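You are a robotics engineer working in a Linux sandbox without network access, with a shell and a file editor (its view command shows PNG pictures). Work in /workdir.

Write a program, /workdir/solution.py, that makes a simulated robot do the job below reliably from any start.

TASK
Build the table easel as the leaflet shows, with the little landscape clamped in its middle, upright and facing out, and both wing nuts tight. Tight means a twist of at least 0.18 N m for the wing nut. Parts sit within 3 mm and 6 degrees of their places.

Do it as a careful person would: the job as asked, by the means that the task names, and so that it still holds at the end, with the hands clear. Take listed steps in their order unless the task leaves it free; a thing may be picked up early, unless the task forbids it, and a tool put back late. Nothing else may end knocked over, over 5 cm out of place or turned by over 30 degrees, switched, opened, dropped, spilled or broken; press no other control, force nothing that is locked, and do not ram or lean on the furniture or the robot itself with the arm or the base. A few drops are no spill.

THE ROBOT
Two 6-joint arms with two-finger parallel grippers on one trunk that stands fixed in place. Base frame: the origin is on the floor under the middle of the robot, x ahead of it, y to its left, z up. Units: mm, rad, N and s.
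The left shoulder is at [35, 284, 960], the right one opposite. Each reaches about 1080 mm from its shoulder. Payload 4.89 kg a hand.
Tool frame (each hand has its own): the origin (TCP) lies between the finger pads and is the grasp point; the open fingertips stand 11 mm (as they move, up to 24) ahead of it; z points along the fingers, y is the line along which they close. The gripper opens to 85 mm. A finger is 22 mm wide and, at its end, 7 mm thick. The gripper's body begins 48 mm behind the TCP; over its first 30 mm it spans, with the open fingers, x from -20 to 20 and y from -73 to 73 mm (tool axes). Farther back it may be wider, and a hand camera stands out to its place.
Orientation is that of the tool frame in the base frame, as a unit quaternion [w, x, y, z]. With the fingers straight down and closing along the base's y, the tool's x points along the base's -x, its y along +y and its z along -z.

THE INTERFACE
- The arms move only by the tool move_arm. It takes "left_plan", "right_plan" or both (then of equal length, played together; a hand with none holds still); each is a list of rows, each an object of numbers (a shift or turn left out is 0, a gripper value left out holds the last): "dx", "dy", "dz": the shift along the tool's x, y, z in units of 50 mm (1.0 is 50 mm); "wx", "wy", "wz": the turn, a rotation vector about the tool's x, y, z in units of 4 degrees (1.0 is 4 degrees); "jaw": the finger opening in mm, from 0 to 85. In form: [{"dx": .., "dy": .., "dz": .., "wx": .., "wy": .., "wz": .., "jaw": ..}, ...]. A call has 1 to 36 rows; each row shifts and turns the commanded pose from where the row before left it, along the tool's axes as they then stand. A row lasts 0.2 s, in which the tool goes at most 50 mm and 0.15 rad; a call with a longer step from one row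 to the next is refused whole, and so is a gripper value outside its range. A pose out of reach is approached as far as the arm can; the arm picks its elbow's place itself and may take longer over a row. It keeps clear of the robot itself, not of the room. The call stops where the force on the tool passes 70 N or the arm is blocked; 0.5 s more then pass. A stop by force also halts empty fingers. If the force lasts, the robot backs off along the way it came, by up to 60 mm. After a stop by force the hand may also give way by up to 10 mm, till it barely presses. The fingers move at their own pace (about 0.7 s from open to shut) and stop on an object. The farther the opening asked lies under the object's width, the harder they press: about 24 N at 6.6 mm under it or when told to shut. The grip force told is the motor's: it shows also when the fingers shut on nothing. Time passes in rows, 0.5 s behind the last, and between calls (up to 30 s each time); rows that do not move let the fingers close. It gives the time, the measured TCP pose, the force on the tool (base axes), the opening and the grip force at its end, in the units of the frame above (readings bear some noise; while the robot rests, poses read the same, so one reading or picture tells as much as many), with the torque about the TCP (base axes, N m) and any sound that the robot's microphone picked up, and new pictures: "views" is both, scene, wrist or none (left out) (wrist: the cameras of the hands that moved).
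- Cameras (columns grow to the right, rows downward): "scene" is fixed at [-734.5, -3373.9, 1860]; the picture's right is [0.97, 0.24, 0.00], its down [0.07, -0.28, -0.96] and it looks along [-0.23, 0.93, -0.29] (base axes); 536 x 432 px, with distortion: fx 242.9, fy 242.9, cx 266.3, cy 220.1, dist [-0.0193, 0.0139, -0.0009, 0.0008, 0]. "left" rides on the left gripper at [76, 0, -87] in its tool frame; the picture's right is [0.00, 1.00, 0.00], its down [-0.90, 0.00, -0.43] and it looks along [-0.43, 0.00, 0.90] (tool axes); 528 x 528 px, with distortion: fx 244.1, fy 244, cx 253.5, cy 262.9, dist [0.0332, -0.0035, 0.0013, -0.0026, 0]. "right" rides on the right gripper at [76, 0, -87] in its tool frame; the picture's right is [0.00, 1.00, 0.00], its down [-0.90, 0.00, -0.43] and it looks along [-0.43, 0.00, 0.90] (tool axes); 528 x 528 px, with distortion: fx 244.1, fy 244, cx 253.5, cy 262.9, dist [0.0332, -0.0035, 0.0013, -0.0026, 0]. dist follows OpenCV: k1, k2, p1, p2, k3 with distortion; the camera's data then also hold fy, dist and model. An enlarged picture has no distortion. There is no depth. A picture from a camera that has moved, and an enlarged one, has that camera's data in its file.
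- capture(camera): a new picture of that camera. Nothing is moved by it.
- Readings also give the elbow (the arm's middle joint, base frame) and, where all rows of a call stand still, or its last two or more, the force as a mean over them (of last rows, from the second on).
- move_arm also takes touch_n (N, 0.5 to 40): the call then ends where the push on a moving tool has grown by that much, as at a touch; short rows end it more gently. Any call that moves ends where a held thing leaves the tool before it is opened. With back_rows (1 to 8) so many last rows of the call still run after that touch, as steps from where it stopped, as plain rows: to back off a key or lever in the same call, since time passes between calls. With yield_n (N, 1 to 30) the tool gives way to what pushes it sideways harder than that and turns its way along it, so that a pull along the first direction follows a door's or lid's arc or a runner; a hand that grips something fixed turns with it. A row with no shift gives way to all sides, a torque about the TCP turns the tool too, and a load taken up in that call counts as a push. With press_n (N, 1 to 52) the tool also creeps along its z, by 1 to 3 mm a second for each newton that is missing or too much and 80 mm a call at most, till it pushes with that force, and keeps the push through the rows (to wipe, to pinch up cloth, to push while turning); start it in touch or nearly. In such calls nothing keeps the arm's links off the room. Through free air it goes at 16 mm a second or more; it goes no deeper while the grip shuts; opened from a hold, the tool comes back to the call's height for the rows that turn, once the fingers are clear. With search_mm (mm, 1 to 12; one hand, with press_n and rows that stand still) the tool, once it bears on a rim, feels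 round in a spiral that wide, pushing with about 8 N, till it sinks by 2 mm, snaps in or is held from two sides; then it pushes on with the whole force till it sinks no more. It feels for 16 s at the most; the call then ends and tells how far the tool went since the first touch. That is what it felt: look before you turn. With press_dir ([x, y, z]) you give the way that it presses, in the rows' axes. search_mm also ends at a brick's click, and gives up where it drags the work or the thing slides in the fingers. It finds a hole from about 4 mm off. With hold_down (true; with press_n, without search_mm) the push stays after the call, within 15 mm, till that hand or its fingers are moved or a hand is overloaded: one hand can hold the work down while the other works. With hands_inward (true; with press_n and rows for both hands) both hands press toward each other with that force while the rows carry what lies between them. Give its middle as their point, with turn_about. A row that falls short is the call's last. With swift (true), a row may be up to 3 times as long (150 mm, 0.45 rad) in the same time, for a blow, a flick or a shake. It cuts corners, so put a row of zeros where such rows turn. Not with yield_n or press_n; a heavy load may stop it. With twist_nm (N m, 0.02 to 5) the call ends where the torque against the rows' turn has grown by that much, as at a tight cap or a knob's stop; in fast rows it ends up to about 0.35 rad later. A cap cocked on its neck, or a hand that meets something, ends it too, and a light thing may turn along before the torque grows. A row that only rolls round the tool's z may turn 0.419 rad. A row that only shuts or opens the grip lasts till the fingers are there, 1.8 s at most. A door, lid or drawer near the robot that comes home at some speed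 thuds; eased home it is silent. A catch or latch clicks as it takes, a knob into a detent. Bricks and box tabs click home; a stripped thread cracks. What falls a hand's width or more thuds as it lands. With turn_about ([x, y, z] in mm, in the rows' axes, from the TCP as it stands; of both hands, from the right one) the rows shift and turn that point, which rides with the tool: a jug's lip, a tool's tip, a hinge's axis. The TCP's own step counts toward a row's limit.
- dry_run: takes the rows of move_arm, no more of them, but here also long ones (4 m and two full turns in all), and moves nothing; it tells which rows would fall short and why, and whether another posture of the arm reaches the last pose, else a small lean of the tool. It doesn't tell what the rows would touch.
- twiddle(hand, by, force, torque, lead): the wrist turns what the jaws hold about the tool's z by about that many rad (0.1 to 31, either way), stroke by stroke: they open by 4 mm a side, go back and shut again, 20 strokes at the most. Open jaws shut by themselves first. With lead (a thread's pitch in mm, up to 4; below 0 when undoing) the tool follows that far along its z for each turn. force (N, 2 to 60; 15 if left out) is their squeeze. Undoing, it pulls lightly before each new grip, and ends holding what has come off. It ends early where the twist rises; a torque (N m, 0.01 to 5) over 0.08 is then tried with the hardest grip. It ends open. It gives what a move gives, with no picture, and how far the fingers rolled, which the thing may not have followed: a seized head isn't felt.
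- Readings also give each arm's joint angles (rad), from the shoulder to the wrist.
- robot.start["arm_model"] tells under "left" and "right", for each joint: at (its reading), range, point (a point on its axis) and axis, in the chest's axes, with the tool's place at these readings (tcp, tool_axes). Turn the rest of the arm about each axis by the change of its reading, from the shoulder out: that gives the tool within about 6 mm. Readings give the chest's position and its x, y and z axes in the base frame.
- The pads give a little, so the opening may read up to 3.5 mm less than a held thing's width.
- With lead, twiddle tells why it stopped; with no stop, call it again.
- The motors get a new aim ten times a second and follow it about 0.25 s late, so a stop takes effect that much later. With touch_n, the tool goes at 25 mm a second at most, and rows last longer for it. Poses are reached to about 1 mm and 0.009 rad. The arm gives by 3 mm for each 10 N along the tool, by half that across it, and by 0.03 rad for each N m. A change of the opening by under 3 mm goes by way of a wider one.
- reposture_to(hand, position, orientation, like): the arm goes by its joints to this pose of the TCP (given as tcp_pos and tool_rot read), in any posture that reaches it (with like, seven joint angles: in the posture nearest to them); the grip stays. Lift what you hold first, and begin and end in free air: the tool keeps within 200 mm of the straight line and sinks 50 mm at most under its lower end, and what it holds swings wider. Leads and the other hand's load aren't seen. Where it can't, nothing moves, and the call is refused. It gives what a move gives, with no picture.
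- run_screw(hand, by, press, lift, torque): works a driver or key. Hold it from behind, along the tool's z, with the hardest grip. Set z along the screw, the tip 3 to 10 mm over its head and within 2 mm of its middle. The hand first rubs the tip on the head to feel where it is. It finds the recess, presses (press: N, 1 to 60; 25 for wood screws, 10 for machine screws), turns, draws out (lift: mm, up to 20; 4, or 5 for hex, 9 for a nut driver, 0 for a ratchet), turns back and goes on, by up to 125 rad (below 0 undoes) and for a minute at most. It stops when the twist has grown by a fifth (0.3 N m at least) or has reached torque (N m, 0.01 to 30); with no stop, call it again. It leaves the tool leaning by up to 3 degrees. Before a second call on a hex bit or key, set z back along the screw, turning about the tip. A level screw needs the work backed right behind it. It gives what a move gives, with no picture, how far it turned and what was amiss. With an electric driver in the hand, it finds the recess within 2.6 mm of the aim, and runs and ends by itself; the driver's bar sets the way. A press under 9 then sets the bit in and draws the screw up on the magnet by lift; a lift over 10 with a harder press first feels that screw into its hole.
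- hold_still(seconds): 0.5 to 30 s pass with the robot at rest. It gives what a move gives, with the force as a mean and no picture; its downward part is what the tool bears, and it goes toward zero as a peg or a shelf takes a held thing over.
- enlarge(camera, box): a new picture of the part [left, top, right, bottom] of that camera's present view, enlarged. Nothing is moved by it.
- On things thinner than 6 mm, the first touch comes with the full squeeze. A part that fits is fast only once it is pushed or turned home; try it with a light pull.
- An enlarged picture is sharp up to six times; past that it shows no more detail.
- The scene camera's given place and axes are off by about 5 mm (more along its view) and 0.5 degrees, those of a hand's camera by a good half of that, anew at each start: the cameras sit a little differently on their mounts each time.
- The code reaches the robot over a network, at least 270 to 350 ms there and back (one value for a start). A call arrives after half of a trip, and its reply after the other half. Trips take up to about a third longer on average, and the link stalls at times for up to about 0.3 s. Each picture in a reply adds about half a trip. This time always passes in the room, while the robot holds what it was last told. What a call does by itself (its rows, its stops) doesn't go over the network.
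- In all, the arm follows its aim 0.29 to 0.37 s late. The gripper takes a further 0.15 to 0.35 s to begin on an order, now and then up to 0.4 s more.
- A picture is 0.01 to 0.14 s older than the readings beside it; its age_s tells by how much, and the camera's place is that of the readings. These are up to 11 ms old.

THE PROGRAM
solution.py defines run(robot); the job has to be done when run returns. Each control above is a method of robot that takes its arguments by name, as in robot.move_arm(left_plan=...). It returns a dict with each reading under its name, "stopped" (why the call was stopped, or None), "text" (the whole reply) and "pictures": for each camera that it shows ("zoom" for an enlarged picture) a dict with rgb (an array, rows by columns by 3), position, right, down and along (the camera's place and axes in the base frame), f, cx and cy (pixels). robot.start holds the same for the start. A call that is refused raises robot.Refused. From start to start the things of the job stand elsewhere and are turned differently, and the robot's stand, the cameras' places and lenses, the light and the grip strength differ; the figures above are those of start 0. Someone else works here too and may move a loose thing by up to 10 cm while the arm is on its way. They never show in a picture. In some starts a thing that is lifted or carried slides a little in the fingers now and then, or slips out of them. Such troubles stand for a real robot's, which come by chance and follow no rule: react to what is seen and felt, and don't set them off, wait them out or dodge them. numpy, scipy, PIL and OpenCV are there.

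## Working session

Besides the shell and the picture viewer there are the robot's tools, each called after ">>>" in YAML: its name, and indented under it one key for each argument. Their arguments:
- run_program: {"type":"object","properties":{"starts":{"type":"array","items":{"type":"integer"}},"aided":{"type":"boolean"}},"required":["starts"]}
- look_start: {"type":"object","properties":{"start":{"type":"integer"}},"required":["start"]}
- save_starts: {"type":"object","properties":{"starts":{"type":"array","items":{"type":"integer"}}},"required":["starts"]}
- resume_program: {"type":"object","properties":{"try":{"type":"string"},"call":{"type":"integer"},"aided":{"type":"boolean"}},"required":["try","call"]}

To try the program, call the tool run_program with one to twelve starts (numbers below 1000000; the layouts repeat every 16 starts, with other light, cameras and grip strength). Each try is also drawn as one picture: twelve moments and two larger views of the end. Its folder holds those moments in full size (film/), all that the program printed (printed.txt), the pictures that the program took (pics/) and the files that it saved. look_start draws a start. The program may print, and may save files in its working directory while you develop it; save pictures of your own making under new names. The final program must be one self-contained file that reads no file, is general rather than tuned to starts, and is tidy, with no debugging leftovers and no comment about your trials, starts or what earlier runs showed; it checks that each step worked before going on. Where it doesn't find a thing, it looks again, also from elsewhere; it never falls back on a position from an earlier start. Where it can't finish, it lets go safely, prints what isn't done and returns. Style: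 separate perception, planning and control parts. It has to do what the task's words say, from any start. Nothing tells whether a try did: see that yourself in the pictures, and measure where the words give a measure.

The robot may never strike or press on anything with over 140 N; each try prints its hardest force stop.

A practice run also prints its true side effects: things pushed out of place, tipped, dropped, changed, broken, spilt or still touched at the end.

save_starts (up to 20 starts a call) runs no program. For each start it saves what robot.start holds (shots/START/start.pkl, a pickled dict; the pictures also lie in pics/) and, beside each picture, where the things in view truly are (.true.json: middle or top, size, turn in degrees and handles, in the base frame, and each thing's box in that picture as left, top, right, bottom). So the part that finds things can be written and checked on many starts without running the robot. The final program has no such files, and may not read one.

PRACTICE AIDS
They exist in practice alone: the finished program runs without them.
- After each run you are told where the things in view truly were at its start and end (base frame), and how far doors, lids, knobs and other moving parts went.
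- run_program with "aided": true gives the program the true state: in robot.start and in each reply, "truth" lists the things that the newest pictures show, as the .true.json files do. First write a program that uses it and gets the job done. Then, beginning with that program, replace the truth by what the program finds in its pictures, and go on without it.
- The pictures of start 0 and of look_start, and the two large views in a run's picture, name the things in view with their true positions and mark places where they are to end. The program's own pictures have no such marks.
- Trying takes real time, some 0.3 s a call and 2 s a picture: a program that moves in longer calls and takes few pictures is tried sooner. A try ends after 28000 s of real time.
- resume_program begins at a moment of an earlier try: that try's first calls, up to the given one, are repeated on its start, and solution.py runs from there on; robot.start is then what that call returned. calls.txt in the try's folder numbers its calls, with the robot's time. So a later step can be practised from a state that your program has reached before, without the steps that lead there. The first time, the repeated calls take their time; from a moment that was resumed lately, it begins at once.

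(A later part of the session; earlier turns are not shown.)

```bash
cd /workdir; cat src/f_grips.py src/g_control.py
```

```text
# ======================================================================================
# Planning, part 2: grips, and which hand takes a part where.
# ======================================================================================

Grip = collections.namedtuple("Grip", "pose width opening cost mounts")
Carry = collections.namedtuple("Carry", "cost planner grip goal seat")
Flip = collections.namedtuple("Flip", "rest grips release")

STANDOFF = 45.0    # how far back along its fingers a hand stands before and after a grip
LIFT = 40.0        # how far a part is lifted straight up before it is carried

# How high over its seat each part must be to be clear of the easel, and from where it leaves that in view.
ENTRY = {"upright": BASE_TOP - MORTISE_FLOOR, "ledge": STUD_Z - LEDGE_Z, "canvas": LEDGE_TOP - GROOVE_FLOOR,
         "clamp": STUD_Z - SEATS["clamp"][0][2, 3], "rail": STUD_Z - RAIL_Z, "nut": STUD_Z - RAIL_Z - RAIL_TOP}
VIEWPOINT = {"ledge": (0, -60, 14), "canvas": (0, -36, 26), "clamp": (0, -42, 14), "rail": (0, -24, 14), "nut": (0, 0, 36)}
HOVER = collections.defaultdict(lambda: 5.0, canvas=16.0)    # how far over that height it is lined up with its seat
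SLIDERS = ("ledge", "clamp")    # the parts that go down over the uprights' shoulders
STROKE = 300       # degrees through which a hand must be free to roll over a nut


def grips_from_above(frame, width, plays, offsets, tilts, cost=0.0, best_tilt=0, flips=(0, 180), mounts=True):
    """Grips that close along the frame's y, with the fingertips down to the frame's origin."""
    grips = []
    for flip, tilt, offset, play in itertools.product(flips, tilts, offsets, plays):
        height = 6 * math.cos(tilt * DEG) + 10 * abs(math.sin(tilt * DEG))
        pose = (frame @ shift(offset, 0, height) @ turn("z", flip) @ POINTING_DOWN @ turn("y", tilt)
                @ shift(z=6 - fingertip_reach(width)))
        price = cost + abs(tilt - best_tilt) / 12 + abs(offset) / 15 + (plays[0] - play) / 10
        grips.append(Grip(pose, width, width + play, price, mounts))
    return grips


def upright_grips():
    """Slanted grips on a lying upright, with the camera toward its foot; the steepest near its top."""
    frame = shift(0, -5, 88) @ turn("x", -90) @ turn("z", 90)
    return (grips_from_above(frame, 20, (16, 8), (0, -25, -50), (45, 35, 25, 52), best_tilt=45, flips=(0,))
            + grips_from_above(frame, 20, (16, 8), (-94,), (58, 65), -3.0, best_tilt=45, flips=(0,)))


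def nut_grips():
    """Grips on a nut's hub, roughly along its wings, and on the tips of its wings."""
    hub, tips = shift(z=1.8), shift(z=7) @ turn("z", 90)
    return (grips_from_above(hub, HUB, (16, 10), (0,), (0,))
            + grips_from_above(hub, HUB, (16, 10), (0,), (-12, 12, -25, 25), mounts=False)
            + grips_from_above(tips, WINGSPAN, (14,), (0,), (0, -12, 12, -25, 25), 2.0, mounts=False))


GRIPS = {
    "upright": upright_grips(),
    "ledge": grips_from_above(shift(0, sum(LIP) / 2, GROOVE_FLOOR + 2), LIP[1] - LIP[0], (5.5,), (0, -5, 5), (0,))
    + grips_from_above(shift(z=5), 53, (14, 8), (0, -25, 25), (0, -20, 20, -40, 40), mounts=False),
    "canvas": grips_from_above(shift(z=CANVAS_TOP - 36), 16, (16,), (0, -20, 20, -40, 40), (0, -15, 15, -30, 30))
    + grips_from_above(shift(z=CANVAS_TOP - 26), 16, (16,), (0, -20, 20, -40, 40), (0, -15, 15, -30, 30, -45, 45), 2.0),
    "clamp": grips_from_above(shift(z=5), 53, (14, 8), (0, -12, 12), (0, -12, 12, -30, 30)),
    "rail": grips_from_above(shift(z=2), 24, (16, 8), (0, -12, 12), (0, -15, 15, -30, 30)),
    "nut": nut_grips(),
}


def grabs(kind, rest):
    """Any grips on a part that lies low on the table. They serve only to bring it out of a tight place."""
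    grips = []
    for yaw in range(0, 180, 30):
        lying = turn("z", yaw) @ rest
        length, width, height = np.ptp(apply(lying, SHAPES[kind].corners), axis=0)
        if max(width, height) < 60:
            offsets = (0,) if kind == "nut" else length * np.array([-0.38, -0.13, 0.13, 0.38])
            grips += grips_from_above(inv(lying) @ shift(z=1.8), width, (8,), offsets, (0, -25, 25, -50, 50), 5.0, mounts=False)
    return grips


def leaning_grips(frame, width, offsets, slants):
    """Grips with the hand leaning toward the frame's -x, and its camera on either side."""
    return [grip for flip, sign in ((0, 1), (180, -1)) for grip in
            grips_from_above(frame, width, (9,), offsets, sign * np.array(slants), flips=(flip,), mounts=False)]


def nut_flips():
    """A toppled nut is pinched at its wing tips, and let go on its side or so that it falls onto its foot."""
    flips = []
    for rest, tilt in itertools.product(TOPPLED["nut"], (15, 28, 90)):
        release = resting("nut", turn("x", tilt - lean(rest)) @ rest)
        frame = inv(rest) @ shift(0, apply(rest, (0, 0, 14.5))[1], 0.3) @ turn("z", 90)
        grips = leaning_grips(frame, WINGSPAN - 1, (3,), (0, 12, 24, 35, 48, 60))
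        if tilt < lean(rest) - 10:
            flips.append(Flip(rest, [grip for grip in grips if pose_slant(release @ grip.pose) < 66], raised(release, 2)))
    return flips


def bar_flips(kind):
    """A toppled bar is stood on its end, and from there laid down the right way up."""
    flips = []
    for rest, yaw in itertools.product(RESTS[kind] + TOPPLED[kind][:-2], (0, 180)):
        lying = turn("z", yaw) @ rest
        on_end = resting(kind, turn("y", 90) @ lying)
        width = np.ptp(apply(lying, SHAPES[kind].corners)[:, 1])
        grips = leaning_grips(inv(lying) @ shift(z=3), width, (-20, -45), (30, 40, 50, 60))
        flips.append(Flip(on_end, grips, lying) if rest is RESTS[kind][0] else Flip(lying, grips, on_end))
    return flips


FLIPS = {"nut": nut_flips(), **{kind: bar_flips(kind) for kind in ("ledge", "clamp", "rail")}}


def flips_from(kind, pose):
    """The ways to turn a part on from this pose; none if it is the right way up."""
    return [flip for flip in FLIPS.get(kind, ()) if nearest_rest(kind, flip.rest) is nearest_rest(kind, pose)]


def corner_first(side, tilt, inset, depth):
    """An upright over its mortise, tilted (1 is the most) toward a side and away from the hand.

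    The lowest corner of its foot lies by the inset within the mortise's walls, and by the depth under its rim.
    """
    return (shift(side * (10 - inset), inset - 7, ENTRY["upright"] - depth)
            @ turn("x", 11 * tilt) @ turn("y", 8 * tilt * side) @ shift(-10 * side, 7, 0))


def entry_stages(kind, seat):
    """A part's poses relative to its seat: where it is looked at, where it hovers, and on until it has entered.

    An upright fits too closely to be aimed. One corner dips in as far as it goes and slides against the walls,
    and there the upright straightens.
    """
    if kind == "upright":
        stages = ((1, 3.5, -14), (1, 3.5, -2), (1, 3.5, 2.0),
                  (1, -1.7, 3.2), (0.45, -1.7, 4.0), (0.17, -1.3, 6.5), (0, -0.7, 12))
        return [corner_first(np.sign(seat[0, 3] * seat[0, 0]), *stage) for stage in stages]
    depth = STUD_TIP - SHOULDER + 11 if kind in SLIDERS else 6
    return [raised(stage, ENTRY[kind]) for stage in (shift(*VIEWPOINT[kind]), shift(z=HOVER[kind]), shift(z=-depth))]


def turned_seats(kind, seat):
    """The poses of a part that come to the same thing in its seat."""
    yaws = {"upright": (0, 180), "rail": (0, 180), "nut": range(0, 360, 30)}.get(kind, (0,))
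    return [seat @ turn("z", yaw) for yaw in yaws]


class Chooser:
    """Weighs the ways in which the hands could bring a part to its seat."""

    def __init__(self, scene, planners):
        self.scene, self.planners = scene, planners

    def path_cost(self, planner, poses, opening, ignore):
        """The cost of straight moves through these tool poses: less for more room and an easier posture."""
        path = through(poses, 9.0, 4.0)
        joints = planner.arm.trace(path)
        if len(joints) < len(path):
            return math.inf
        room = planner.clearance(joints, hand_spheres(opening), ignore + ["table"], other_aside=True).min()
        if room < 2.0 or planner.lowest(joints, opening) < self.scene.table - 0.5:
            return math.inf
        slack = np.minimum(joints - planner.arm.limits[:, 0], planner.arm.limits[:, 1] - joints).min()
        return 4 * ramp(room, 14.0, 2.0) ** 2 + 3 * ramp(slack, 0.25, 0.0)

    def pick_cost(self, planner, thing, pose, grip):
        """The cost of taking the thing up from a pose, or of setting it down there."""
        tool = pose @ grip.pose
        if planner.arm.solve(tool) is None or pose_slant(tool) > 67 or abs(tool[2, 1]) > 0.1:
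            return math.inf
        ignore = [thing, self.scene.holder] if thing is self.scene.canvas else [thing]
        cost = self.path_cost(planner, [tool @ shift(z=-STANDOFF), tool], grip.opening, ignore)
        if cost < math.inf:
            cost += self.path_cost(planner, [tool, raised(tool, LIFT)], grip.width, ignore) / 3
        return cost + grip.cost

    def mount_cost(self, planner, thing, seat, grip):
        """The cost of bringing the thing down into its seat and of letting go there."""
        goal = self.scene.base.pose @ seat
        tool = goal @ grip.pose
        if not grip.mounts or planner.arm.solve(tool) is None:
            return math.inf
        stages = entry_stages(thing.kind, seat)
        poses = [goal @ stage @ grip.pose for stage in stages[:2] + stages[-1:]] + [tool]
        if thing.kind == "nut":
            stroke = poses[:1] + [tool @ turn("z", angle) for angle in np.linspace(0, STROKE, 4)]
            return self.path_cost(planner, stroke, 60.0, [thing] + self.scene.easel())
        cost = self.path_cost(planner, poses, grip.width, [thing])
        if cost < math.inf:
            cost += self.retreat(planner, thing, tool, grip.opening)[0] / 2
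        return cost

    def retreat(self, planner, thing, tool, opening):
        """The cost and the end of an open hand's way off a thing: back along its fingers, or else straight up."""
        back, up = tool @ shift(z=-STANDOFF), raised(tool, STANDOFF)
        cost = self.path_cost(planner, [tool, back], opening, [thing])
        return (cost, back) if cost < math.inf else (self.path_cost(planner, [tool, up], opening, [thing]) + 2, up)

    def hand_cost(self, planner):
        return 0.0 if planner.hand.calibrated else 3.0

    def mountings(self, thing, seat, holds=None):
        """For each (planner, grip) pair that can mount the thing, its cheapest way."""
        ways = []
        for planner, grip in holds or itertools.product(self.planners, GRIPS[thing.kind]):
            cost, turned = min(((self.mount_cost(planner, thing, turned, grip), turned)
                                for turned in turned_seats(thing.kind, seat)), key=first)
            if cost < math.inf:
                ways.append(Carry(cost + self.hand_cost(planner), planner, grip, None, turned))
        return ways

    def best_pick(self, thing, pose, ways, bound=math.inf):
        """The cheapest of these ways for a thing at a pose, if one costs less than the bound. Or None."""
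        best = None
        for way in sorted(ways, key=lambda way: way.cost + way.grip.cost):
            if way.cost + way.grip.cost >= bound:
                break
            cost = way.cost + self.pick_cost(way.planner, thing, pose, way.grip)
            if cost < bound:
                best, bound = way._replace(cost=cost), cost
        return best

    def free_places(self, thing, rest, count):
        """Poses on the table that leave room around the thing, as unlike each other as can be."""
        scene, points = self.scene, shape_spheres(thing.shape)[::2]
        turns = np.array([turn("z", yaw) @ rest for yaw in range(0, 360, 10)])
        places = np.vstack([shift(*spot) @ turns for spot in scene.spots(thing)])
        places = places[scene.supports(thing, places)]
        rooms = np.concatenate([scene.gaps(carried(some, points), [thing, "table"]).min(axis=1)
                                for some in np.array_split(places, 1 + len(places) // 500)])
        places, rooms = places[rooms > 14], np.minimum(rooms[rooms > 14], 45)
        marks = carried(places, np.c_[np.eye(3) * 120, np.zeros(3)]).reshape(-1, 12)
        chosen, apart = [], np.full(len(places), 1e4)
        while len(chosen) < min(count, len(places)):
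            chosen.append(np.argmax(apart * rooms))
            apart = np.minimum(apart, np.linalg.norm(marks - marks[chosen[-1]], axis=1))
        return list(places[chosen])

    def relay(self, thing, ways, picks, release):
        """A move of the thing, by one of the picks, to a free place from where one of the ways leads on. Or None."""
        drops = [pick._replace(cost=pick.cost - pick.grip.cost) for pick in picks]
        best = None
        for place in self.free_places(thing, release, 70) if picks else ():
            risk = max(self.scene.overhang(apply(place, thing.shape.corners)).max(), 0) / 8
            bound = best.cost - risk if best else math.inf
            onward = self.best_pick(thing, settled(thing.kind, place, self.scene.table), ways, bound - picks[0].cost)
            way = onward and self.best_pick(thing, place, drops, bound - onward.cost)
            if way:
                best = way._replace(cost=way.cost + onward.cost + risk, goal=place)
        return best

    def picks(self, thing, grips):
        """The cheapest few ways to take a thing up."""
        picks = [Carry(self.pick_cost(planner, thing, thing.pose, grip) + self.hand_cost(planner), planner, grip, None, None)
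                 for planner, grip in itertools.product(self.planners, grips)]
        return sorted((pick for pick in picks if pick.cost < math.inf), key=first)[:8]

    def righting(self, thing, ways):
        """The cheapest carry that turns a toppled thing the right way up, or halfway there. Or None."""
        carries = [self.relay(thing, self.sequels(thing.kind, flip.release, ways), self.picks(thing, flip.grips), flip.release)
                   for flip in flips_from(thing.kind, thing.pose)]
        return min(filter(None, carries), key=first, default=None)

    def sequels(self, kind, release, ways):
        """What can follow when a part is let go so: a flip, or else these ways into a seat or a move on the table."""
        flips = flips_from(kind, release)
        grips = [grip for flip in flips for grip in flip.grips] or GRIPS[kind]
        return [Carry(8.0, planner, grip, None, None) for planner in self.planners for grip in grips] + ([] if flips else ways)

    def choose(self, thing, ways):
        """The next carry of a thing, or None."""
        carry = self.righting(thing, ways) if flips_from(thing.kind, thing.pose) else self.forwarding(thing, ways)
        return carry or self.relay(thing, self.sequels(thing.kind, thing.rest, ways),
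                                   self.picks(thing, grabs(thing.kind, thing.rest)), thing.rest)

    def forwarding(self, thing, ways):
        """The cheapest carry of a thing: into a seat by one of these ways, or else to a better place. Or None."""
        direct = self.best_pick(thing, thing.pose, ways)
        if ways and (direct is None or direct.cost > min(way.cost + way.grip.cost for way in ways) + 8):
            relay = self.relay(thing, ways, self.picks(thing, GRIPS[thing.kind]), thing.rest)
            if relay and (direct is None or relay.cost + 4 < direct.cost):
                return relay
        return direct

    def next_carry(self, kind):
        """Which loose part of a kind to take next and how, so that all of them get mounted most easily."""
        loose = [thing for thing in self.scene.of_kind(kind) if thing.seat is None]
        ways = [self.mountings(loose[0], seat) for seat in self.scene.open_seats(kind)]
        plans = [[(thing, self.choose(thing, way)) for thing, way in zip(order, ways)]
                 for order in itertools.permutations(loose)]

        def cost(step):
            return 100.0 if step[1] is None else step[1].cost + 4 * (step[1].seat is None)

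        return min(min(plans, key=lambda plan: sum(map(cost, plan))), key=cost)

    def onward(self, planner, may_mount):
        """Where to take the thing that a hand holds: into a seat, or else onto the table. Or None."""
        thing, grip = planner.hand.load, planner.hand.hold
        seats = self.scene.open_seats(thing.kind)
        ways = [way for seat in seats if may_mount for way in self.mountings(thing, seat, [(planner, grip)])]
        if ways:
            return min(ways, key=first)
        ways = [way for seat in seats for way in self.mountings(thing, seat)]
        relay = self.relay(thing, ways, [Carry(0.0, planner, grip, None, None)], thing.rest)
        drops = (Carry(self.pick_cost(planner, thing, place, grip), planner, grip, place, None)
                 for place in self.free_places(thing, thing.rest, 150))
        return relay or next((drop for drop in drops if drop.cost < math.inf), None)


# ======================================================================================
# Control, part 1: one hand's moves, grip and camera.
# ======================================================================================

class Trouble(Exception):
    """A step did not work out."""


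class NoWay(Trouble):
    """An arm has no clear way to where it is wanted."""


class Slipped(Trouble):
    """A part has slipped out of the fingers."""


class Askew(Trouble):
    """A part is no longer held as it was gripped."""


class Hand:
    """One arm with its gripper and camera, and its latest readings."""

    def __init__(self, robot, side):
        self.robot, self.side = robot, side
        start = robot.start
        model = start["arm_model"][side]
        self.arm = Kinematics(model, np.array(start["chest position"]))
        self.take_readings(start)
        self.aim, self.doubt = self.tool, 0.0
        self.mount = Mount(pose_from_axes(model["tool_axes"], self.tool[:3, 3]), start["pictures"][side])
        self.calibrated = False
        self.load = self.hold = None    # the part in the hand, and the grip on it as it now is

    @property
    def held(self):
        """The load's pose in the tool frame."""
        return inv(self.hold.pose)

    def take_readings(self, reply):
        def reading(name):
            return np.array(reply[f"{self.side}_{name}"], float)

        w, x, y, z = reading("tool_rot")
        self.tool = shift(*reading("tcp_pos"))
        self.tool[:3, :3] = Rotation.from_quat([x, y, z, w]).as_matrix()
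        self.joints = np.delete(reading("joint angles"), 2)
        self.opening = float(reading("finger_gap"))
        self.force = reading("mean force" if f"{self.side}_mean force" in reply else "ft_force")
        self.torque = reading("ft_torque")
        self.stopped = reply["stopped"]

    def follow(self, poses, jaw=None, **options):
        """Take the tool through the poses, one row each. Returns whether it got to the end."""
        for start in range(0, len(poses), 36):
            path = [self.aim] + poses[start:start + 36]
            steps = np.array([pose_twist(inv(a) @ b) for a, b in zip(path, path[1:])])
            rows = [dict(zip(("dx", "dy", "dz", "wx", "wy", "wz"), row))
                    for row in (steps / np.repeat([50, 4 * DEG], 3)).round(6).tolist()]
            if jaw is not None and start == 0:
                rows[0]["jaw"] = float(jaw)
            self.take_readings(self.robot.move_arm(**{f"{self.side}_plan": rows}, **options))
            self.update_aim(path, np.abs(steps[:, :3]).sum() + 200 * np.abs(steps[:, 3:]).sum())
            if self.load:
                self.check_hold()
            if self.stopped:
                return False
        return True

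    def check_hold(self):
        if self.opening < 1.5 or self.stopped_by("left the tool"):
            raise Slipped(f"the {self.load.kind} slipped out of the fingers")
        if abs(self.opening - self.hold.width) > 4.0:
            self.hold = self.hold._replace(width=self.opening, mounts=False)
            raise Askew(f"the {self.load.kind} turned in the fingers")

    def update_aim(self, path, length):
        """Keep track of the commanded pose. Each move lands a little off it, so weigh the readings in."""
        if not self.stopped and gap_between(path[-1], self.tool)[0] > 7 + 0.4 * np.linalg.norm(self.force):
            self.stopped = "short of its aim"
        if self.stopped and self.stopped_by("as was asked"):
            fine = [pose for a, b in zip(path, path[1:]) for pose in between(a, b, 0.25, 0.1)]
            self.aim = min(fine, key=lambda pose: np.dot(gap_between(pose, self.tool), (1, 2)))
            self.doubt += 0.5
        elif self.stopped:
            self.aim, self.doubt = self.tool, 4.0
        elif length > 1e-3:
            self.aim = path[-1]
            self.doubt += 0.03 + (length / 200) ** 2
            if np.linalg.norm(self.force) < 3.0:
                gain = self.doubt / (self.doubt + 1)
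                self.aim = self.aim @ twist_pose(gain * pose_twist(inv(self.aim) @ self.tool))
                self.doubt = gain

    def stopped_by(self, words):
        return words in (self.stopped or "")

    def line(self, goal, step=30.0, angle=6.0, **options):
        """A straight move, by at most a step (mm) and an angle (degrees) in each row."""
        return self.follow(between(self.aim, goal, step, angle)[1:], **options)

    def travel(self, joints, step, jaw=None):
        """Follow a route of joint angles, starting and ending softly."""
        poses = self.arm.forward(joints)[0]
        steps = np.array([gap_between(a, b) for a, b in zip(poses, poses[1:])]) / (step, step / 6)
        rows = np.r_[0, np.cumsum(steps.max(axis=1) + 1e-6)]
        count = math.ceil(rows[-1]) + 2
        pace = np.minimum(1.0, np.minimum(np.arange(count) + 1, count - np.arange(count)) / 2.0)
        marks = np.cumsum(pace) / pace.sum() * rows[-1]
        even = np.stack([np.interp(marks, rows, angles) for angles in joints.T], axis=1)
        return self.follow(list(self.arm.forward(even)[0]), jaw)

    def feel(self, goal, force, step):
        """Move straight toward the goal until the push grows by the force. Returns how far it is still off."""
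        way = unit(goal[:3, 3] - self.tool[:3, 3])
        self.line(goal, step, touch_n=force)
        return float((goal[:3, 3] - self.tool[:3, 3]) @ way)

    def grip(self, opening):
        self.follow([self.aim], jaw=opening)
        return self.opening

    def rest(self, seconds=0.6):
        """Stand still and take the mean force."""
        self.take_readings(self.robot.hold_still(seconds=seconds))
        return self.force

    def picture(self):
        return self.view(self.robot.capture(camera=self.side)["pictures"][self.side])

    def close_up(self, points, border=8.0):
        """An enlarged picture that holds these points (base frame), with a border (mm) around them."""
        local = apply(inv(self.tool @ self.mount.camera), points)
        pixels = project(self.mount.lens, local)
        size = np.array(self.mount.lens["rgb"].shape[1::-1]) - 1.0
        border *= self.mount.lens["f"] / max(np.median(local[:, 2]), 50.0)
        low, high = np.clip(pixels.min(axis=0) - border, 0, size), np.clip(pixels.max(axis=0) + border, 0, size)
        half = np.clip((high - low).max(), size.min() / 5, size.min()) / 2
        middle = np.clip((low + high) / 2, half, size - half)
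        box = np.rint(np.r_[middle - half, middle + half]).astype(int).tolist()
        return self.view(self.robot.enlarge(camera=self.side, box=box)["pictures"]["zoom"])

    def view(self, picture):
        """A picture as a view. It also tells where the tool has come to rest."""
        view = View(picture, self.mount, self.opening)
        self.tool = view.tool
        return view


class Rig:
    """Both arms in the scene. One works at a time, while the other is parked."""

    def __init__(self, robot):
        hands = [Hand(robot, side) for side in ("left", "right")]
        self.centre = np.mean([hand.tool[:3, 3] for hand in hands], axis=0)
        nearest = min(np.linalg.norm((self.centre - hand.arm.foot)[:2]) for hand in hands)
        self.scene = Scene(self.centre[2] - 25, nearest + 330)
        self.planners = [Planner(hand, other, self.scene) for hand, other in (hands, hands[::-1])]
        self.parked = []

    def surveyor(self):
        """The planner of the arm that is nearer to the work."""
        return min(self.planners, key=lambda planner: np.linalg.norm(planner.arm.foot - self.centre))

    def park(self, planner):
        if planner not in self.parked:
            self.follow_route(planner, planner.arm.tool(planner.PARKED))
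            self.parked.append(planner)

    def go(self, planner, goal, jaw=None):
        """Take a hand to a tool pose through free air."""
        self.park(next(other for other in self.planners if other is not planner))
        self.parked = [other for other in self.parked if other is not planner]
        self.follow_route(planner, goal, jaw)

    def follow_route(self, planner, goal, jaw=None):
        hand = planner.hand
        route = planner.route(goal, jaw)
        if route is None:
            raise NoWay(f"the {hand.side} arm finds no clear way")
        if hand.travel(route, 28.0 if hand.load else 36.0, jaw):
            return
        if not hand.stopped_by("left the tool"):
            trouble = NoWay(f"the {hand.side} arm was {hand.stopped}")
            planner.bumps = np.vstack([planner.bumps, hand.joints])
            reached = np.argmin([planner.travel(joints) for joints in route])
            hand.travel(np.vstack([hand.joints, route[reached::-1][:20]]), 20.0)
            raise trouble
        self.follow_route(planner, goal, jaw)
```

```bash
cd /workdir; cat src/e_planning.py src/i_nuts.py; cat dev/hook.py
```

```text
# ======================================================================================
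# Planning, part 1: the arms' kinematics, clearances and routes.
# ======================================================================================

POINTING_DOWN = np.diag([1.0, -1.0, -1.0, 1.0])


def chain(a, b, count, radius):
    """Spheres (x, y, z, radius) from a to b, for one pair of points or a batch of them."""
    a, b = np.asarray(a, float), np.asarray(b, float)
    centres = np.stack([a + (b - a) * k for k in np.linspace(0, 1, count)], axis=-2)
    return np.concatenate([centres, np.full(centres.shape[:-1] + (1,), float(radius))], axis=-1)


@functools.lru_cache(maxsize=64)
def hand_spheres(opening):
    """The gripper and its camera as spheres in the tool frame."""
    tip, pad = fingertip_reach(opening), opening / 2
    spheres = [chain((0, 0, -120), (0, 0, -180), 4, 41), chain((0, -20, -67), (0, 20, -67), 3, 21),
               chain((0, -20, -90), (0, 20, -90), 3, 26), chain((-46, 0, -95), (-46, 0, -110), 2, 17),
               chain((82, 0, -100), (82, 0, -100), 1, 22), chain((45, 0, -117), (62, 0, -109), 2, 11)]
    for side in (-1, 1):
        spheres.append(chain((-7.5, side * (pad + 3.5), tip - 3.7), (7.5, side * (pad + 3.5), tip - 3.7), 4, 3.7))
        for x in (-1, 1):
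            spheres += [chain((5 * x, side * (pad + 7), tip - 15), (5 * x, side * (pad + 7), tip - 35), 3, 7),
                        chain((6 * x, side * (pad + 23), tip - 47), (6 * x, side * 58, tip - 98), 5, 10),
                        chain((11 * x, side * (pad + 9), tip - 45), (11 * x, side * 15, -75), 3, 9)]
    return np.vstack(spheres)


@functools.lru_cache(maxsize=None)
def shape_spheres(shape):
    """Points all over a part, as spheres of no size."""
    points = np.vstack([shape.corners, shape.points])
    _, picked = np.unique(np.rint(points / 14), axis=0, return_index=True)
    return np.c_[points[picked], np.zeros(len(picked))]


def carried(poses, spheres):
    """Spheres given in a moving frame, at each of its poses."""
    centres = np.einsum("nij,kj->nki", poses[:, :3, :3], spheres[:, :3]) + poses[:, None, :3, 3]
    return np.concatenate([centres, np.broadcast_to(spheres[:, 3:], centres.shape[:2] + (1,))], axis=2)


def sphere_gaps(a, b):
    """For each step, the least gap between two sets of spheres."""
    p, q = a[..., :3], b[..., :3].swapaxes(1, 2)
    squares = (p * p).sum(axis=2, keepdims=True) + (q * q).sum(axis=1, keepdims=True) - 2 * p @ q
    return ((np.sqrt(np.abs(squares)) - b[:, None, :, 3]).min(axis=2) - a[..., 3]).min(axis=1)


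class Kinematics:
    """One six-joint arm, in the posture with its elbow up and its wrist outward."""

    def __init__(self, model, chest):
        points, axes = np.array(model["point"]) + chest, np.array(model["axis"])
        across = axes[1]
        self.foot, self.side = points[0], np.sign(axes[0][2])
        self.upper = np.linalg.norm(np.cross(points[3] - points[1], across))
        self.fore = np.linalg.norm(np.cross(points[4] - points[3], across))
        self.offset = abs((points[5] - points[0]) @ across)
        self.link = abs((points[6] - points[5]) @ axes[5])
        self.hand = abs((np.array(model["tcp"]) + chest - points[5]) @ axes[6])
        self.limits = np.delete(np.array(model["range"]), 2, axis=0) + (0.04, -0.04)
        self.limits[2] = 0.22, 2.76
        self.limits[4] = 0.45, 2.48

    def forward(self, joints):
        """Tool poses and the spheres of the links, for a batch of joint angles."""
        q = np.atleast_2d(joints).T[:, :, None]
        out = np.hstack([np.cos(q[0]), np.sin(self.side * q[0]), 0 * q[0]])
        inward = self.side * np.cross(UP, out)
        elbow = self.foot + self.upper * (np.sin(q[1]) * out + np.cos(q[1]) * UP)
        start = elbow + self.fore * (np.sin(q[1] + q[2]) * out + np.cos(q[1] + q[2]) * UP)
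        pitch = q[1] + q[2] - q[3]
        link = np.cos(pitch) * out - np.sin(pitch) * UP
        z = -(np.cos(pitch) * UP + np.sin(pitch) * out) * np.sin(q[4]) + inward * np.cos(q[4])
        x = -link * np.cos(q[5]) - np.cross(z, link) * np.sin(self.side * q[5])
        second = start + self.offset * inward
        third = second + self.link * link
        poses = np.tile(np.eye(4), (len(z), 1, 1))
        poses[:, :3] = np.stack([x, np.cross(z, x), z, third + self.hand * z], axis=2)
        foot = self.foot + 0 * out
        trunk = np.hstack([chain(foot - 130 * UP, foot, 3, 68),
                           chain(foot + 138 * inward, elbow + 138 * inward, 7, 60),
                           chain(elbow, elbow + 70 * inward, 2, 62)])
        wrist = np.hstack([chain(start - 15 * inward, second, 4, 46), chain(second - 20 * link, third, 4, 46),
                           chain(third - 20 * z, third + 35 * z, 2, 45)])
        return poses, trunk, chain(elbow, start, 9, 46), wrist

    def tool(self, joints):
        return self.forward(joints)[0][0]

    def spheres(self, joints):
        """The whole arm, roughly, with its hand and camera."""
        poses, *links = self.forward(joints)
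        hand = np.vstack([chain((0, 0, -20), (0, 0, -140), 3, 70), (82, 0, -100, 25)])
        return np.vstack([link[0] for link in links] + [carried(poses, hand)[0]])

    def solve(self, pose):
        """The joint angles for a tool pose, or None where it is out of reach."""
        x, z = pose[:3, 0], pose[:3, 2]
        third = pose[:3, 3] - self.hand * z - self.foot
        radius = math.hypot(third[0], third[1])
        if radius < self.offset + 25:
            return None
        bearing = math.atan2(third[1], third[0]) - self.side * math.asin(self.offset / radius)
        out = np.array([math.cos(bearing), math.sin(bearing), 0.0])
        swing = math.acos(np.clip(self.side * (out[0] * z[1] - out[1] * z[0]), -1, 1))
        pitch = math.atan2(-z @ out, -z[2])
        link = math.cos(pitch) * out - math.sin(pitch) * UP
        ahead, high = (third - self.link * link) @ out, (third - self.link * link)[2]
        bend = (ahead ** 2 + high ** 2 - self.upper ** 2 - self.fore ** 2) / (2 * self.upper * self.fore)
        if abs(bend) > 1:
            return None
        elbow = math.acos(bend)
        shoulder = math.atan2(ahead, high) - math.atan2(self.fore * math.sin(elbow), self.upper + self.fore * bend)
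        roll = self.side * math.atan2(pose[:3, 1] @ link, -x @ link)
        joints = np.array([self.side * bearing, shoulder, elbow, shoulder + elbow - pitch, swing, roll])
        return joints if ((joints >= self.limits[:, 0]) & (joints <= self.limits[:, 1])).all() else None

    def trace(self, poses):
        """Joint angles for a row of close tool poses, as far as the arm can follow them."""
        joints = []
        for pose in poses:
            solved = self.solve(pose)
            if solved is None or joints and np.abs(solved - joints[-1]).max() > 0.5:
                break
            joints.append(solved)
        return np.array(joints)


def between(a, b, step, angle):
    """Poses from a to b, both included, at most a step (mm) and an angle (degrees) apart."""
    twist = pose_twist(inv(a) @ b)
    count = max(1, math.ceil(np.linalg.norm(twist[:3]) / step), math.ceil(np.linalg.norm(twist[3:]) / DEG / angle))
    return [a @ twist_pose(twist * k / count) for k in range(count + 1)]


def through(poses, step, angle):
    """Poses along straight moves through these poses."""
    return poses[:1] + [pose for a, b in zip(poses, poses[1:]) for pose in between(a, b, step, angle)[1:]]


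class Planner:
    """Clearances and routes for one arm, among the things of the scene and the other arm."""

    STAND = Solid(box_corners((-140, 160), (-530, 530), (745, 797)))
    MAST = chain((-40, 0, 820), (-40, 0, 1560), 12, 60)
    MARGIN = 22.0
    FOLDED = (-0.2, 1.6, 1.4, math.pi / 2)
    PARKED = np.array([-0.5, -0.3, 1.1, 0.8, math.pi / 2, 0.0])
    SWEEP = np.array([1, 1, 0.6, 0.5, 0.4, 0.2])    # about how far the hand goes with each joint, in m

    def __init__(self, hand, other, scene):
        self.hand, self.other, self.scene = hand, other, scene
        self.arm = hand.arm
        self.bumps = np.zeros((0, 6))    # joint angles at which the arm has met something unknown

    def own_spheres(self, jaw=None):
        """The hand as it is, with its load, and as it will be once its fingers have gone to this opening."""
        hand = self.hand
        spheres = [hand_spheres(opening) for opening in {round(hand.opening), round(jaw or hand.opening)}]
        if hand.load:
            spheres.append(carried(hand.held[None], shape_spheres(hand.load.shape))[0])
        return np.vstack(spheres)

    def clearance(self, joints, spheres, ignore=(), other_aside=False):
        """The least gap at each set of joint angles, with these spheres (tool frame) for the hand."""
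        poses, trunk, forearm, wrist = self.arm.forward(joints)
        hand = carried(poses, spheres)
        moving = np.hstack([hand, wrist, forearm])
        whole = np.hstack([moving, trunk[:, 3:]])
        other = self.other.arm.spheres(self.PARKED if other_aside else self.other.joints)
        reach = (np.linalg.norm(moving[..., :2] - self.arm.foot[:2], axis=2) + moving[..., 3]).max(axis=1)
        from_bumps = np.abs(np.atleast_2d(joints)[:, None] - self.bumps) @ self.SWEEP * 1000
        return np.min([self.scene.gaps(moving, ignore).min(axis=1),
                       from_bumps.min(axis=1, initial=math.inf) - 150,
                       (self.scene.elbowroom if self.scene.wall is None else math.inf) - reach,
                       (self.STAND.clearance(moving[..., :3]) - moving[..., 3]).min(axis=1) - 8,
                       (self.STAND.clearance(forearm[..., :3]) - forearm[..., 3]).min(axis=1) - 36,
                       sphere_gaps(whole, self.MAST[None]),
                       sphere_gaps(whole, other[None]) - 35,
                       sphere_gaps(hand, np.hstack([trunk, forearm[:, :-1]])) - 30,
                       sphere_gaps(wrist, trunk) - 20], axis=0)

    def lowest(self, joints, opening):
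        """The height of the lowest point of the hand and wrist."""
        poses, _, _, wrist = self.arm.forward(joints)
        spheres = np.hstack([carried(poses, hand_spheres(opening)), wrist])
        return (spheres[..., 2] - spheres[..., 3]).min()

    def exits(self, pose, room):
        """Ways out from a tool pose that close in on nothing, as (length, joint angles), shortest first.

        They lead back along the fingers or not, then up, and inward too where the reach demands it.
        """
        inward = unit((self.arm.foot - pose[:3, 3]) * (1, 1, 0))
        exits = {}
        for back, share in itertools.product((0, 72), (0.0, 0.3, 0.8)):
            corner = pose @ shift(z=-back)
            path = [pose @ shift(z=-step) for step in range(0, back, 12)]
            path += [shift(*(height * (UP + share * inward))) @ corner for height in range(0, 372, 12)]
            joints = self.arm.trace(path)
            if len(joints):
                gaps = room(joints)
                clear = np.logical_and.accumulate(gaps >= min(gaps[0] - 2.0, self.MARGIN)).sum()
                for steps in (0, 4, 9, 15, 22, 30):
                    if back // 12 + steps < clear:
                        exits.setdefault(back + 12 * steps, joints[:back // 12 + steps + 1])
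        return sorted(exits.items(), key=first)

    def route(self, goal, jaw=None):
        """Joint angles along a clear way from where the arm is to a tool pose, or None."""
        room = functools.partial(self.clearance, spheres=self.own_spheres(jaw))
        starts = self.exits(self.hand.aim, room) or [(0, self.hand.joints[None])]
        ends = self.exits(goal, room)
        if not ends or room(ends[0][1][0])[0] < -2.0:
            return None
        for (_, out), (_, back) in sorted(itertools.product(starts, ends), key=lambda pair: pair[0][0] + pair[1][0]):
            way = self.extended(out, back[-1], room)
            if way is not None:
                return np.vstack([way, back[-2::-1]])
        return self.detour([way for _, way in starts], [way for _, way in ends], room)

    def extended(self, way, joints, room):
        """A way, led on to these joint angles, or None if that is not passable."""
        link = np.linspace(way[-1], joints, 2 + int(np.abs((joints - way[-1]) * self.SWEEP).max() / 0.02))
        return np.vstack([way[:-1], link]) if self.passable(link, room) else None

    def detour(self, starts, ends, room):
        """A route by way of scattered postures, the nearest first: ways grow from both ends till two meet."""
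        random = np.random.default_rng(0)
        a, b = starts[0][0], ends[0][0]
        folded = np.r_[(a[0] + b[0]) / 2, self.FOLDED, (a[5] + b[5]) / 2]
        stops = random.dirichlet((0.6, 0.6, 0.6), 700) @ np.array([a, b, folded]) + random.normal(0, 0.25, (700, 6))
        stops = np.clip(stops, *self.arm.limits.T)
        level = self.arm.forward(np.vstack([a, b, stops]))[0][:, 2, 2]
        stops = stops[level[2:] < level[:2].max() + 0.2]
        stops = stops[room(stops) > self.MARGIN + 10]
        for stop in sorted(stops, key=lambda stop: self.apart(a, stop) + self.apart(stop, b))[::2]:
            grown = []
            for ways in starts, ends:
                nearest = sorted(ways, key=lambda way: self.apart(way[-1], stop))[:2]
                way = next((way for way in (self.extended(way, stop, room) for way in nearest) if way is not None), None)
                if way is not None:
                    ways.append(way)
                    grown.append(way)
            if len(grown) == 2:
                return self.shortened(np.vstack([grown[0], grown[1][-2::-1]]), room)
        return None

    def shortened(self, way, room):
        """A way with its needless bends cut off."""
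        for share in (0.1, 0.25, 0.4, 0.55):
            start = int(share * len(way))
            for end in range(int(0.9 * len(way)), start + 4, -max(3, len(way) // 8)):
                cut = self.extended(way[:start + 1], way[end], room)
                if cut is not None:
                    way = np.vstack([cut, way[end + 1:]])
                    break
        return way

    def passable(self, joints, room):
        """Whether a way keeps the margin. Near its ends it may have less, but must not close in."""
        points = self.arm.forward(joints)[0][:, :3, 3]
        needed = np.full(len(joints), self.MARGIN)
        for point, gap in zip(points[[0, -1]], room(joints[[0, -1]])):
            needed = np.minimum(needed, gap - 2.0 + 0.15 * np.maximum(np.linalg.norm(points - point, axis=1) - 40, 0))
        return all((room(joints[k::4]) >= needed[k::4]).all() for k in (0, 2, 1, 3) if k < len(joints))

    def view_pose(self, target, bearing, slant, distance):
        """A tool pose whose camera sees the target from this bearing, slanted from the vertical."""
        frame = turn("z", bearing) @ POINTING_DOWN @ turn("y", -max(0.0, slant - 20))
        way = apply(turn("z", bearing) @ turn("y", slant), UP)
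        return shift(*(target + distance * way - apply(frame, self.hand.mount.camera[:3, 3]))) @ frame

    def view_poses(self, target, distances, slants, bearings=range(0, 360, 30)):
        """The clear ones of these view poses, as (tool pose, joint angles)."""
        poses = [self.view_pose(target, *spot) for spot in itertools.product(bearings, slants, distances)]
        solved = [(pose, q) for pose, q in ((pose, self.arm.solve(pose)) for pose in poses) if q is not None]
        if not solved:
            return []
        gaps = self.clearance([q for _, q in solved], self.own_spheres(), other_aside=True)
        return [pair for pair, gap in zip(solved, gaps) if gap > self.MARGIN]

    def apart(self, a, b):
        """A measure of how far the arm has to move between two sets of joint angles."""
        return float(np.abs(a - b) @ self.SWEEP)

    def travel(self, joints):
        return self.apart(self.hand.joints, joints)


# ======================================================================================
# Control, part 3: turning a wing nut onto its stud.
# ======================================================================================

class Wrench:
    """A hand that points straight down over a stud and turns the nut on it by the hub."""

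    OPEN = 54.0        # mm, for the fingers to pass round the wings
    CLEAR = 4.0        # mm from the fingertips down to the nut's foot
    CAUGHT = 5.5       # mm from the nut's foot down to the rail, once the thread has caught
    PRESS = 3.0        # mm by which the hand bears down, so that the easel does not turn along
    RUNNING, TIGHT, ENOUGH = 0.12, 0.24, 0.36    # N m, with room over the 0.18 asked for the noise of the readings

    def __init__(self, hand, seat):
        self.hand, self.seat = hand, seat
        self.axis = seat @ hand.hold.pose    # the tool's pose at the start of its roll, were the nut down
        self.angle, self.height = 0.0, self.CAUGHT

    def roll(self, angle, height, step, jaw=None, **options):
        """Roll to an angle, clockwise from above, and to a height over the axis. Returns whether it got there."""
        hand, centre = self.hand, raised(self.axis, height)
        offset = pose_twist(inv(centre @ turn("z", self.angle)) @ hand.aim)
        poses = [centre @ turn("z", self.angle + (angle - self.angle) * k) @ twist_pose(offset * (1 - k))
                 for k in np.linspace(0, 1, max(1, math.ceil(abs(angle - self.angle) / step)) + 1)]
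        done = hand.follow(poses if jaw else poses[1:], jaw, **options)
        midway = (self.angle + angle) / 2
        self.angle = angle if done else midway + (heading(inv(self.axis) @ hand.aim) - midway + 180) % 360 - 180
        return done

    def tap(self):
        """Come down on the stud. Returns the tool's height at the touch."""
        self.hand.line(raised(self.axis, ENTRY["nut"] + 4))
        self.hand.feel(raised(self.axis, ENTRY["nut"] - 6), 2.0, 1.0)
        return self.hand.tool[2, 3]

    def seek(self, tip):
        """Tap around in a spiral. Returns whether the nut came down lower than it does on the stud's tip."""
        centre = self.axis
        for k in range(1, 13):
            self.hand.line(raised(self.hand.aim, 3.0))
            self.axis = centre @ shift(*apply(turn("z", 137.5 * k), (0.8 * math.sqrt(k), 0, 0)))
            if tip - 3.3 < self.tap() < tip - 0.8:
                return True
        return False

    def catch(self):
        """Start the nut on its thread, feeling around for the stud if need be. Returns whether it has caught."""
        slack = self.hand.rest(1.0)[2]
        tip = self.tap()
        return self.start(slack) or self.seek(tip) and self.start(slack)

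    def start(self, slack):
        """Turn the nut on the stud. Returns whether it then holds against a light pull."""
        hand = self.hand
        self.roll(STROKE, hand.tool[2, 3] - self.axis[2, 3] - 2.0, 15.0)
        self.roll(STROKE, hand.tool[2, 3] - self.axis[2, 3] + 3.0, 15.0)
        if slack - hand.rest(1.0)[2] > 2.0:
            self.roll(STROKE, self.CAUGHT, 15.0)
            return True
        self.roll(STROKE, ENTRY["nut"] + 5, 20.0)
        self.roll(0, ENTRY["nut"] + 5, 20.0)
        return False

    def make_room(self):
        """Near the end of the wrist's roll, go back by half a turn and grip anew."""
        if self.angle > STROKE - 40:
            self.roll(self.angle - 180, self.height, 22.5, self.OPEN)
            if not HUB - 3.5 < self.hand.grip(0.0) < HUB + 8:
                raise Trouble("the nut is not on its stud")

    def run_down(self):
        """Turn on to the end of the roll, slowly near the rail. Returns whether the twist rose on the way."""
        self.make_room()
        start, near = self.angle, self.height < 1.2
        done = self.roll(STROKE, max(self.height - THREAD_PITCH / 2, 0), 8.0 if near else 20.0, twist_nm=0.2)
        self.height = max(self.height - THREAD_PITCH * (self.angle - start) / 360, 0)
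        return not done

    def draw_tight(self):
        """Turn on in small steps while the twist grows. Returns the twist at the end."""
        twists = [0.0]
        for _ in range(8):
            self.make_room()
            self.roll(self.angle + 5, self.height - self.PRESS, 2.5)
            twists.append(self.hand.torque[2])
            if twists[-1] < self.RUNNING or len(twists) > 2 and twists[-1] > self.ENOUGH:
                break
        return np.mean(twists[-2:])

    def tighten(self):
        """Run a nut that has caught down its stud, and draw it tight."""
        self.axis[:3, 3] = self.seat[:3, 3] + (self.CLEAR + fingertip_reach(HUB)) * UP
        if not any(self.run_down() and self.draw_tight() > self.TIGHT for _ in range(26)):
            raise Trouble("the nut does not get tight")


# ---------------- dev hook ----------------
import pickle, json, time, os, traceback
np.set_printoptions(precision=1, suppress=True, linewidth=170)
CFG = json.load(open('/workdir/dev/cfg.json'))
LOG = open('log.txt', 'w')
def log(*a):
    LOG.write(' '.join(map(str, a)) + '\n'); LOG.flush()
class Spy:
    def __init__(self, robot):
        self.r, self.n, self.start, self.Refused, self.truth, self.t = robot, 0, robot.start, robot.Refused, {}, 0
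    def __getattr__(self, name):
        def call(**kw):
            reply = getattr(self.r, name)(**kw); self.n += 1
            side = 'left' if 'left_plan' in kw or kw.get('camera') == 'left' else 'right'
            if name == 'hold_still': side = getattr(self, 'side', 'right')
            self.side = side
            o = {k: (len(v) if k.endswith('plan') else v) for k, v in kw.items()}
            jaws = [r['jaw'] for k, v in kw.items() if k.endswith('plan') for r in v if 'jaw' in r]
            g = lambda k: np.array(reply.get(side + '_' + k, np.nan))
            self.t = reply.get('t', self.t)
            if name not in ("capture","enlarge"): log(f'  #{self.n} t{self.t:.0f} {name} {o} {jaws or ""} tcp', g('tcp_pos'), 'F', g('ft_force'), 'T', g('ft_torque') * 100, 'gap', g('finger_gap'), (reply['stopped'] or '').replace('the force on the tool changed by as much as was asked; the commanded pose now lies on the row\'s line, as far along as the tool got','TOUCH').replace('the torque grew by the amount asked; the commanded pose is now the measured one','TWIST'), ' '.join(l for l in reply['text'].split('\n') if 'sound' in l.lower() or 'heard' in l.lower()))
            x = {k: v for k, v in reply.items() if k not in self.start and 'allow' not in k and 'mean force' not in k and k not in ('taken', 'truth') and 'as was asked' not in str(v) and 'amount asked' not in str(v) and k != 'heard'}
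            if x: log('     EXTRA', x)
            if reply.get('truth'): self.truth = reply['truth']
            return reply
        return call
SPY = None; BUILDER = None
NAMES = {'base': 'easel base', 'upright': 'easel upright', 'ledge': 'dark easel ledge', 'canvas': 'little landscape', 'clamp': 'pale easel clamp', 'rail': 'head rail', 'nut': 'wing nut', 'leaflet': 'leaflet'}
def peek(hand, *kinds):
    hand.picture()
    for t in SPY.truth:
        if t['name'] in [NAMES[k] for k in kinds] and (t['name'] != 'wing nut' or np.linalg.norm(t['centre'] - hand.tool[:3, 3]) < 60): log('      truth', t['name'].split()[-1], t['centre'], 'yaw', t['yaw'], 'tilt', t['tilt'], 'foot', t['foot_top_z'][0])
def kind_of(shape): return next(k for k, v in SHAPES.items() if v is shape)
_fit = fit_pose; FITS = []; QUIET = [0]
def fit_pose(shape, guess, views, freedom, blockers=(), search=True):
    pose = _fit(shape, guess, views, freedom, blockers, search)
    if not QUIET[0]:
        k = kind_of(shape); mid = apply(pose, (shape.low + shape.high) / 2)
        T = [t for t in SPY.truth if t['name'] == NAMES.get(k)]
        t = min(T, key=lambda t: np.linalg.norm(t['centre'] - mid)) if T else None
        log(f'    fit {k} moved', pose_twist(inv(guess) @ pose) * [1, 1, 1, 57.3, 57.3, 57.3], 'agree %.2f' % agreement(shape, pose, views, blockers), *(('vs truth', mid - t['centre'], 'yaw %.1f' % ((heading(pose) - t['yaw'] + 90) % 180 - 90), 'tilt %.1f/%s' % (lean(pose), t['tilt'])) if t else ()))
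        for i, v in enumerate(views):
            if not hasattr(v, 'im'): v.im = np.asarray(v.lens['rgb'])[..., ::-1].copy(); v.name = 'ov/%03d_%d.jpg' % (SPY.n, i)
            e = Edges(shape, pose, v, blockers)
            if len(e.points):
                for p, o, s in zip(e.pixels, *e.match(1.5)):
                    cv2.circle(v.im, tuple(np.rint(p * 16).astype(int)), 12, (0, 255, 0) if abs(o) < 1.8 * e.slack and s > .2 else (0, 0, 255), -1, cv2.LINE_AA, 4)
            cv2.imwrite(v.name.replace('/', '_'), v.im)
        if CFG.get('keep'):
            FITS.append(dict(n=SPY.n, kind=k, guess=guess, pose=pose, freedom=freedom, search=search, blockers=[(kind_of(s), p) for s, p in blockers], truth=t,
                             views=[(v.lens, v.mount.given, v.mount.correction, v.mount.table_colour, v.opening) for v in views]))
    return pose
def wrap(cls, name, quiet=False, show=lambda r: ''):
    f = getattr(cls, name)
    def g(*a, **k):
        t0 = time.process_time(); QUIET[0] += quiet
        if not quiet and QUIET[0] == 0: log(f'> {name}', *[x.kind for x in a if isinstance(x, Thing)], *[x for x in a if isinstance(x, str)])
        try: r = f(*a, **k)
        finally: QUIET[0] -= quiet
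        if quiet and QUIET[0] == 0: log(f'< {name} cpu {time.process_time() - t0:.0f}', show(r))
        return r
    setattr(cls, name, g)
def show_carry(r):
    thing, c = r
    return c and f'{thing.kind} {c.planner.hand.side} cost {c.cost:.1f} slant {pose_slant(thing.pose @ c.grip.pose):.0f} open {c.grip.opening} ' + ('RELAY %s' % c.goal[:3, 3] if c.seat is None else '')
wrap(Looker, 'find_base', True); wrap(Looker, 'calibrate', True); wrap(Scene, 'find', True, lambda r: [t.kind for t in r]); wrap(Chooser, 'next_carry', True, show_carry)
for n, f in list(vars(Builder).items()):
    if callable(f) and n not in ('__init__', 'holder', 'build', 'fetch', 'advance'): wrap(Builder, n)
wrap(Looker, 'relocate'); wrap(Looker, 'relocate_easel')
_vinit = View.__init__
def vinit(self, picture, mount, opening): _vinit(self, picture, mount, opening); self.opening = opening
View.__init__ = vinit
def save_state(b):
    sc = b.scene
    st = dict(scene={k: getattr(sc, k) for k in ('headroom', 'table', 'clutter', 'patch', 'holder_empty', 'wall')}, things=[{k: v for k, v in vars(t).items() if k != 'shape'} for t in sc.things], centre=b.rig.centre,
              parked=[b.rig.planners.index(p) for p in b.rig.parked],
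              hands=[dict(hand={k: (v and tuple(v) if k == 'hold' else v) for k, v in vars(p.hand).items() if k not in ('robot', 'arm', 'mount', 'load')}, mount=vars(p.hand.mount), load=p.hand.load and sc.things.index(p.hand.load)) for p in b.rig.planners],
              start={k: v for k, v in SPY.start.items()})
    try: pickle.dump(st, open('state_%d.pkl' % SPY.n, 'wb')); log('STATE', SPY.n)
    except Exception as e: log('NOSTATE', e)
def load_state(robot, f):
    st = pickle.load(open(f, 'rb')); now = robot.start; robot.start = st['start']; b = Builder(robot); sc = b.scene
    vars(sc).update(st['scene']); b.rig.centre = st['centre']; b.rig.parked = [b.rig.planners[i] for i in st['parked']]
    for t, d in zip(sc.things, st['things']): vars(t).update(d)
    for p, d in zip(b.rig.planners, st['hands']):
        vars(p.hand).update(d['hand']); p.hand.hold = p.hand.hold and Grip(*p.hand.hold); 't' in now and p.hand.take_readings(now); vars(p.hand.mount).update(d['mount']); p.hand.load = None if d['load'] is None else sc.things[d['load']]
    robot.n = int(f.split('_')[-1][:-4]); b.looker.survey = lambda: None; sc.face_from_leaflet = lambda: None
    return b
_mount = Builder.mount
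def mount(self, *a):
    save_state(self); return _mount(self, *a)
Builder.mount = mount
def after(cls, name, fn):
    f = getattr(cls, name)
    def g(*a, **k):
        r = f(*a, **k); fn(r, *a); return r
    setattr(cls, name, g)
after(Looker, 'fit_mounted', lambda r, s, hand, part: (log('   OFF', part.kind, r), [log('      truth', t['name'].split()[-1], t['centre'], 'yaw', t['yaw'], 'tilt', t['tilt'], 'foot', t['foot_top_z'][0]) for t in SPY.truth if t['name'] in (NAMES['base'], NAMES[part.kind])]))
after(Wrench, 'draw_tight', lambda r, s: log('   TWIST %.2f height %.1f' % (r, s.height)))
after(Scene, 'put', lambda r, s, th, pose: QUIET[0] and log('    put', th.kind, th.middle, 'yaw %.0f lean %.0f' % (heading(pose), lean(pose))))
_rec = Builder.recover
def recover(self, planner):
    peek(planner.hand, planner.hand.load.kind); return _rec(self, planner)
Builder.recover = recover
_print = print
def print(*a):
    log('PRINT', *a); _print(*a)
_run = run
def run(robot):
    global SPY, Builder
    SPY = Spy(robot); t0 = time.time()
    b = load_state(SPY, CFG['state']) if CFG.get('state') else Builder(SPY)
    try:
        if CFG.get('script'): exec(open(CFG['script']).read(), dict(globals(), b=b, robot=SPY))
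        else: Builder = lambda robot: b; _run(SPY)
    except Exception: log(traceback.format_exc()[-900:]); print(traceback.format_exc().split('\n')[-2])
    save_state(b)
    if FITS: pickle.dump(FITS, open('fits.pkl', 'wb'))
    print('calls', SPY.n, 'cpu', round(time.process_time()), 'real', round(time.time() - t0))
```

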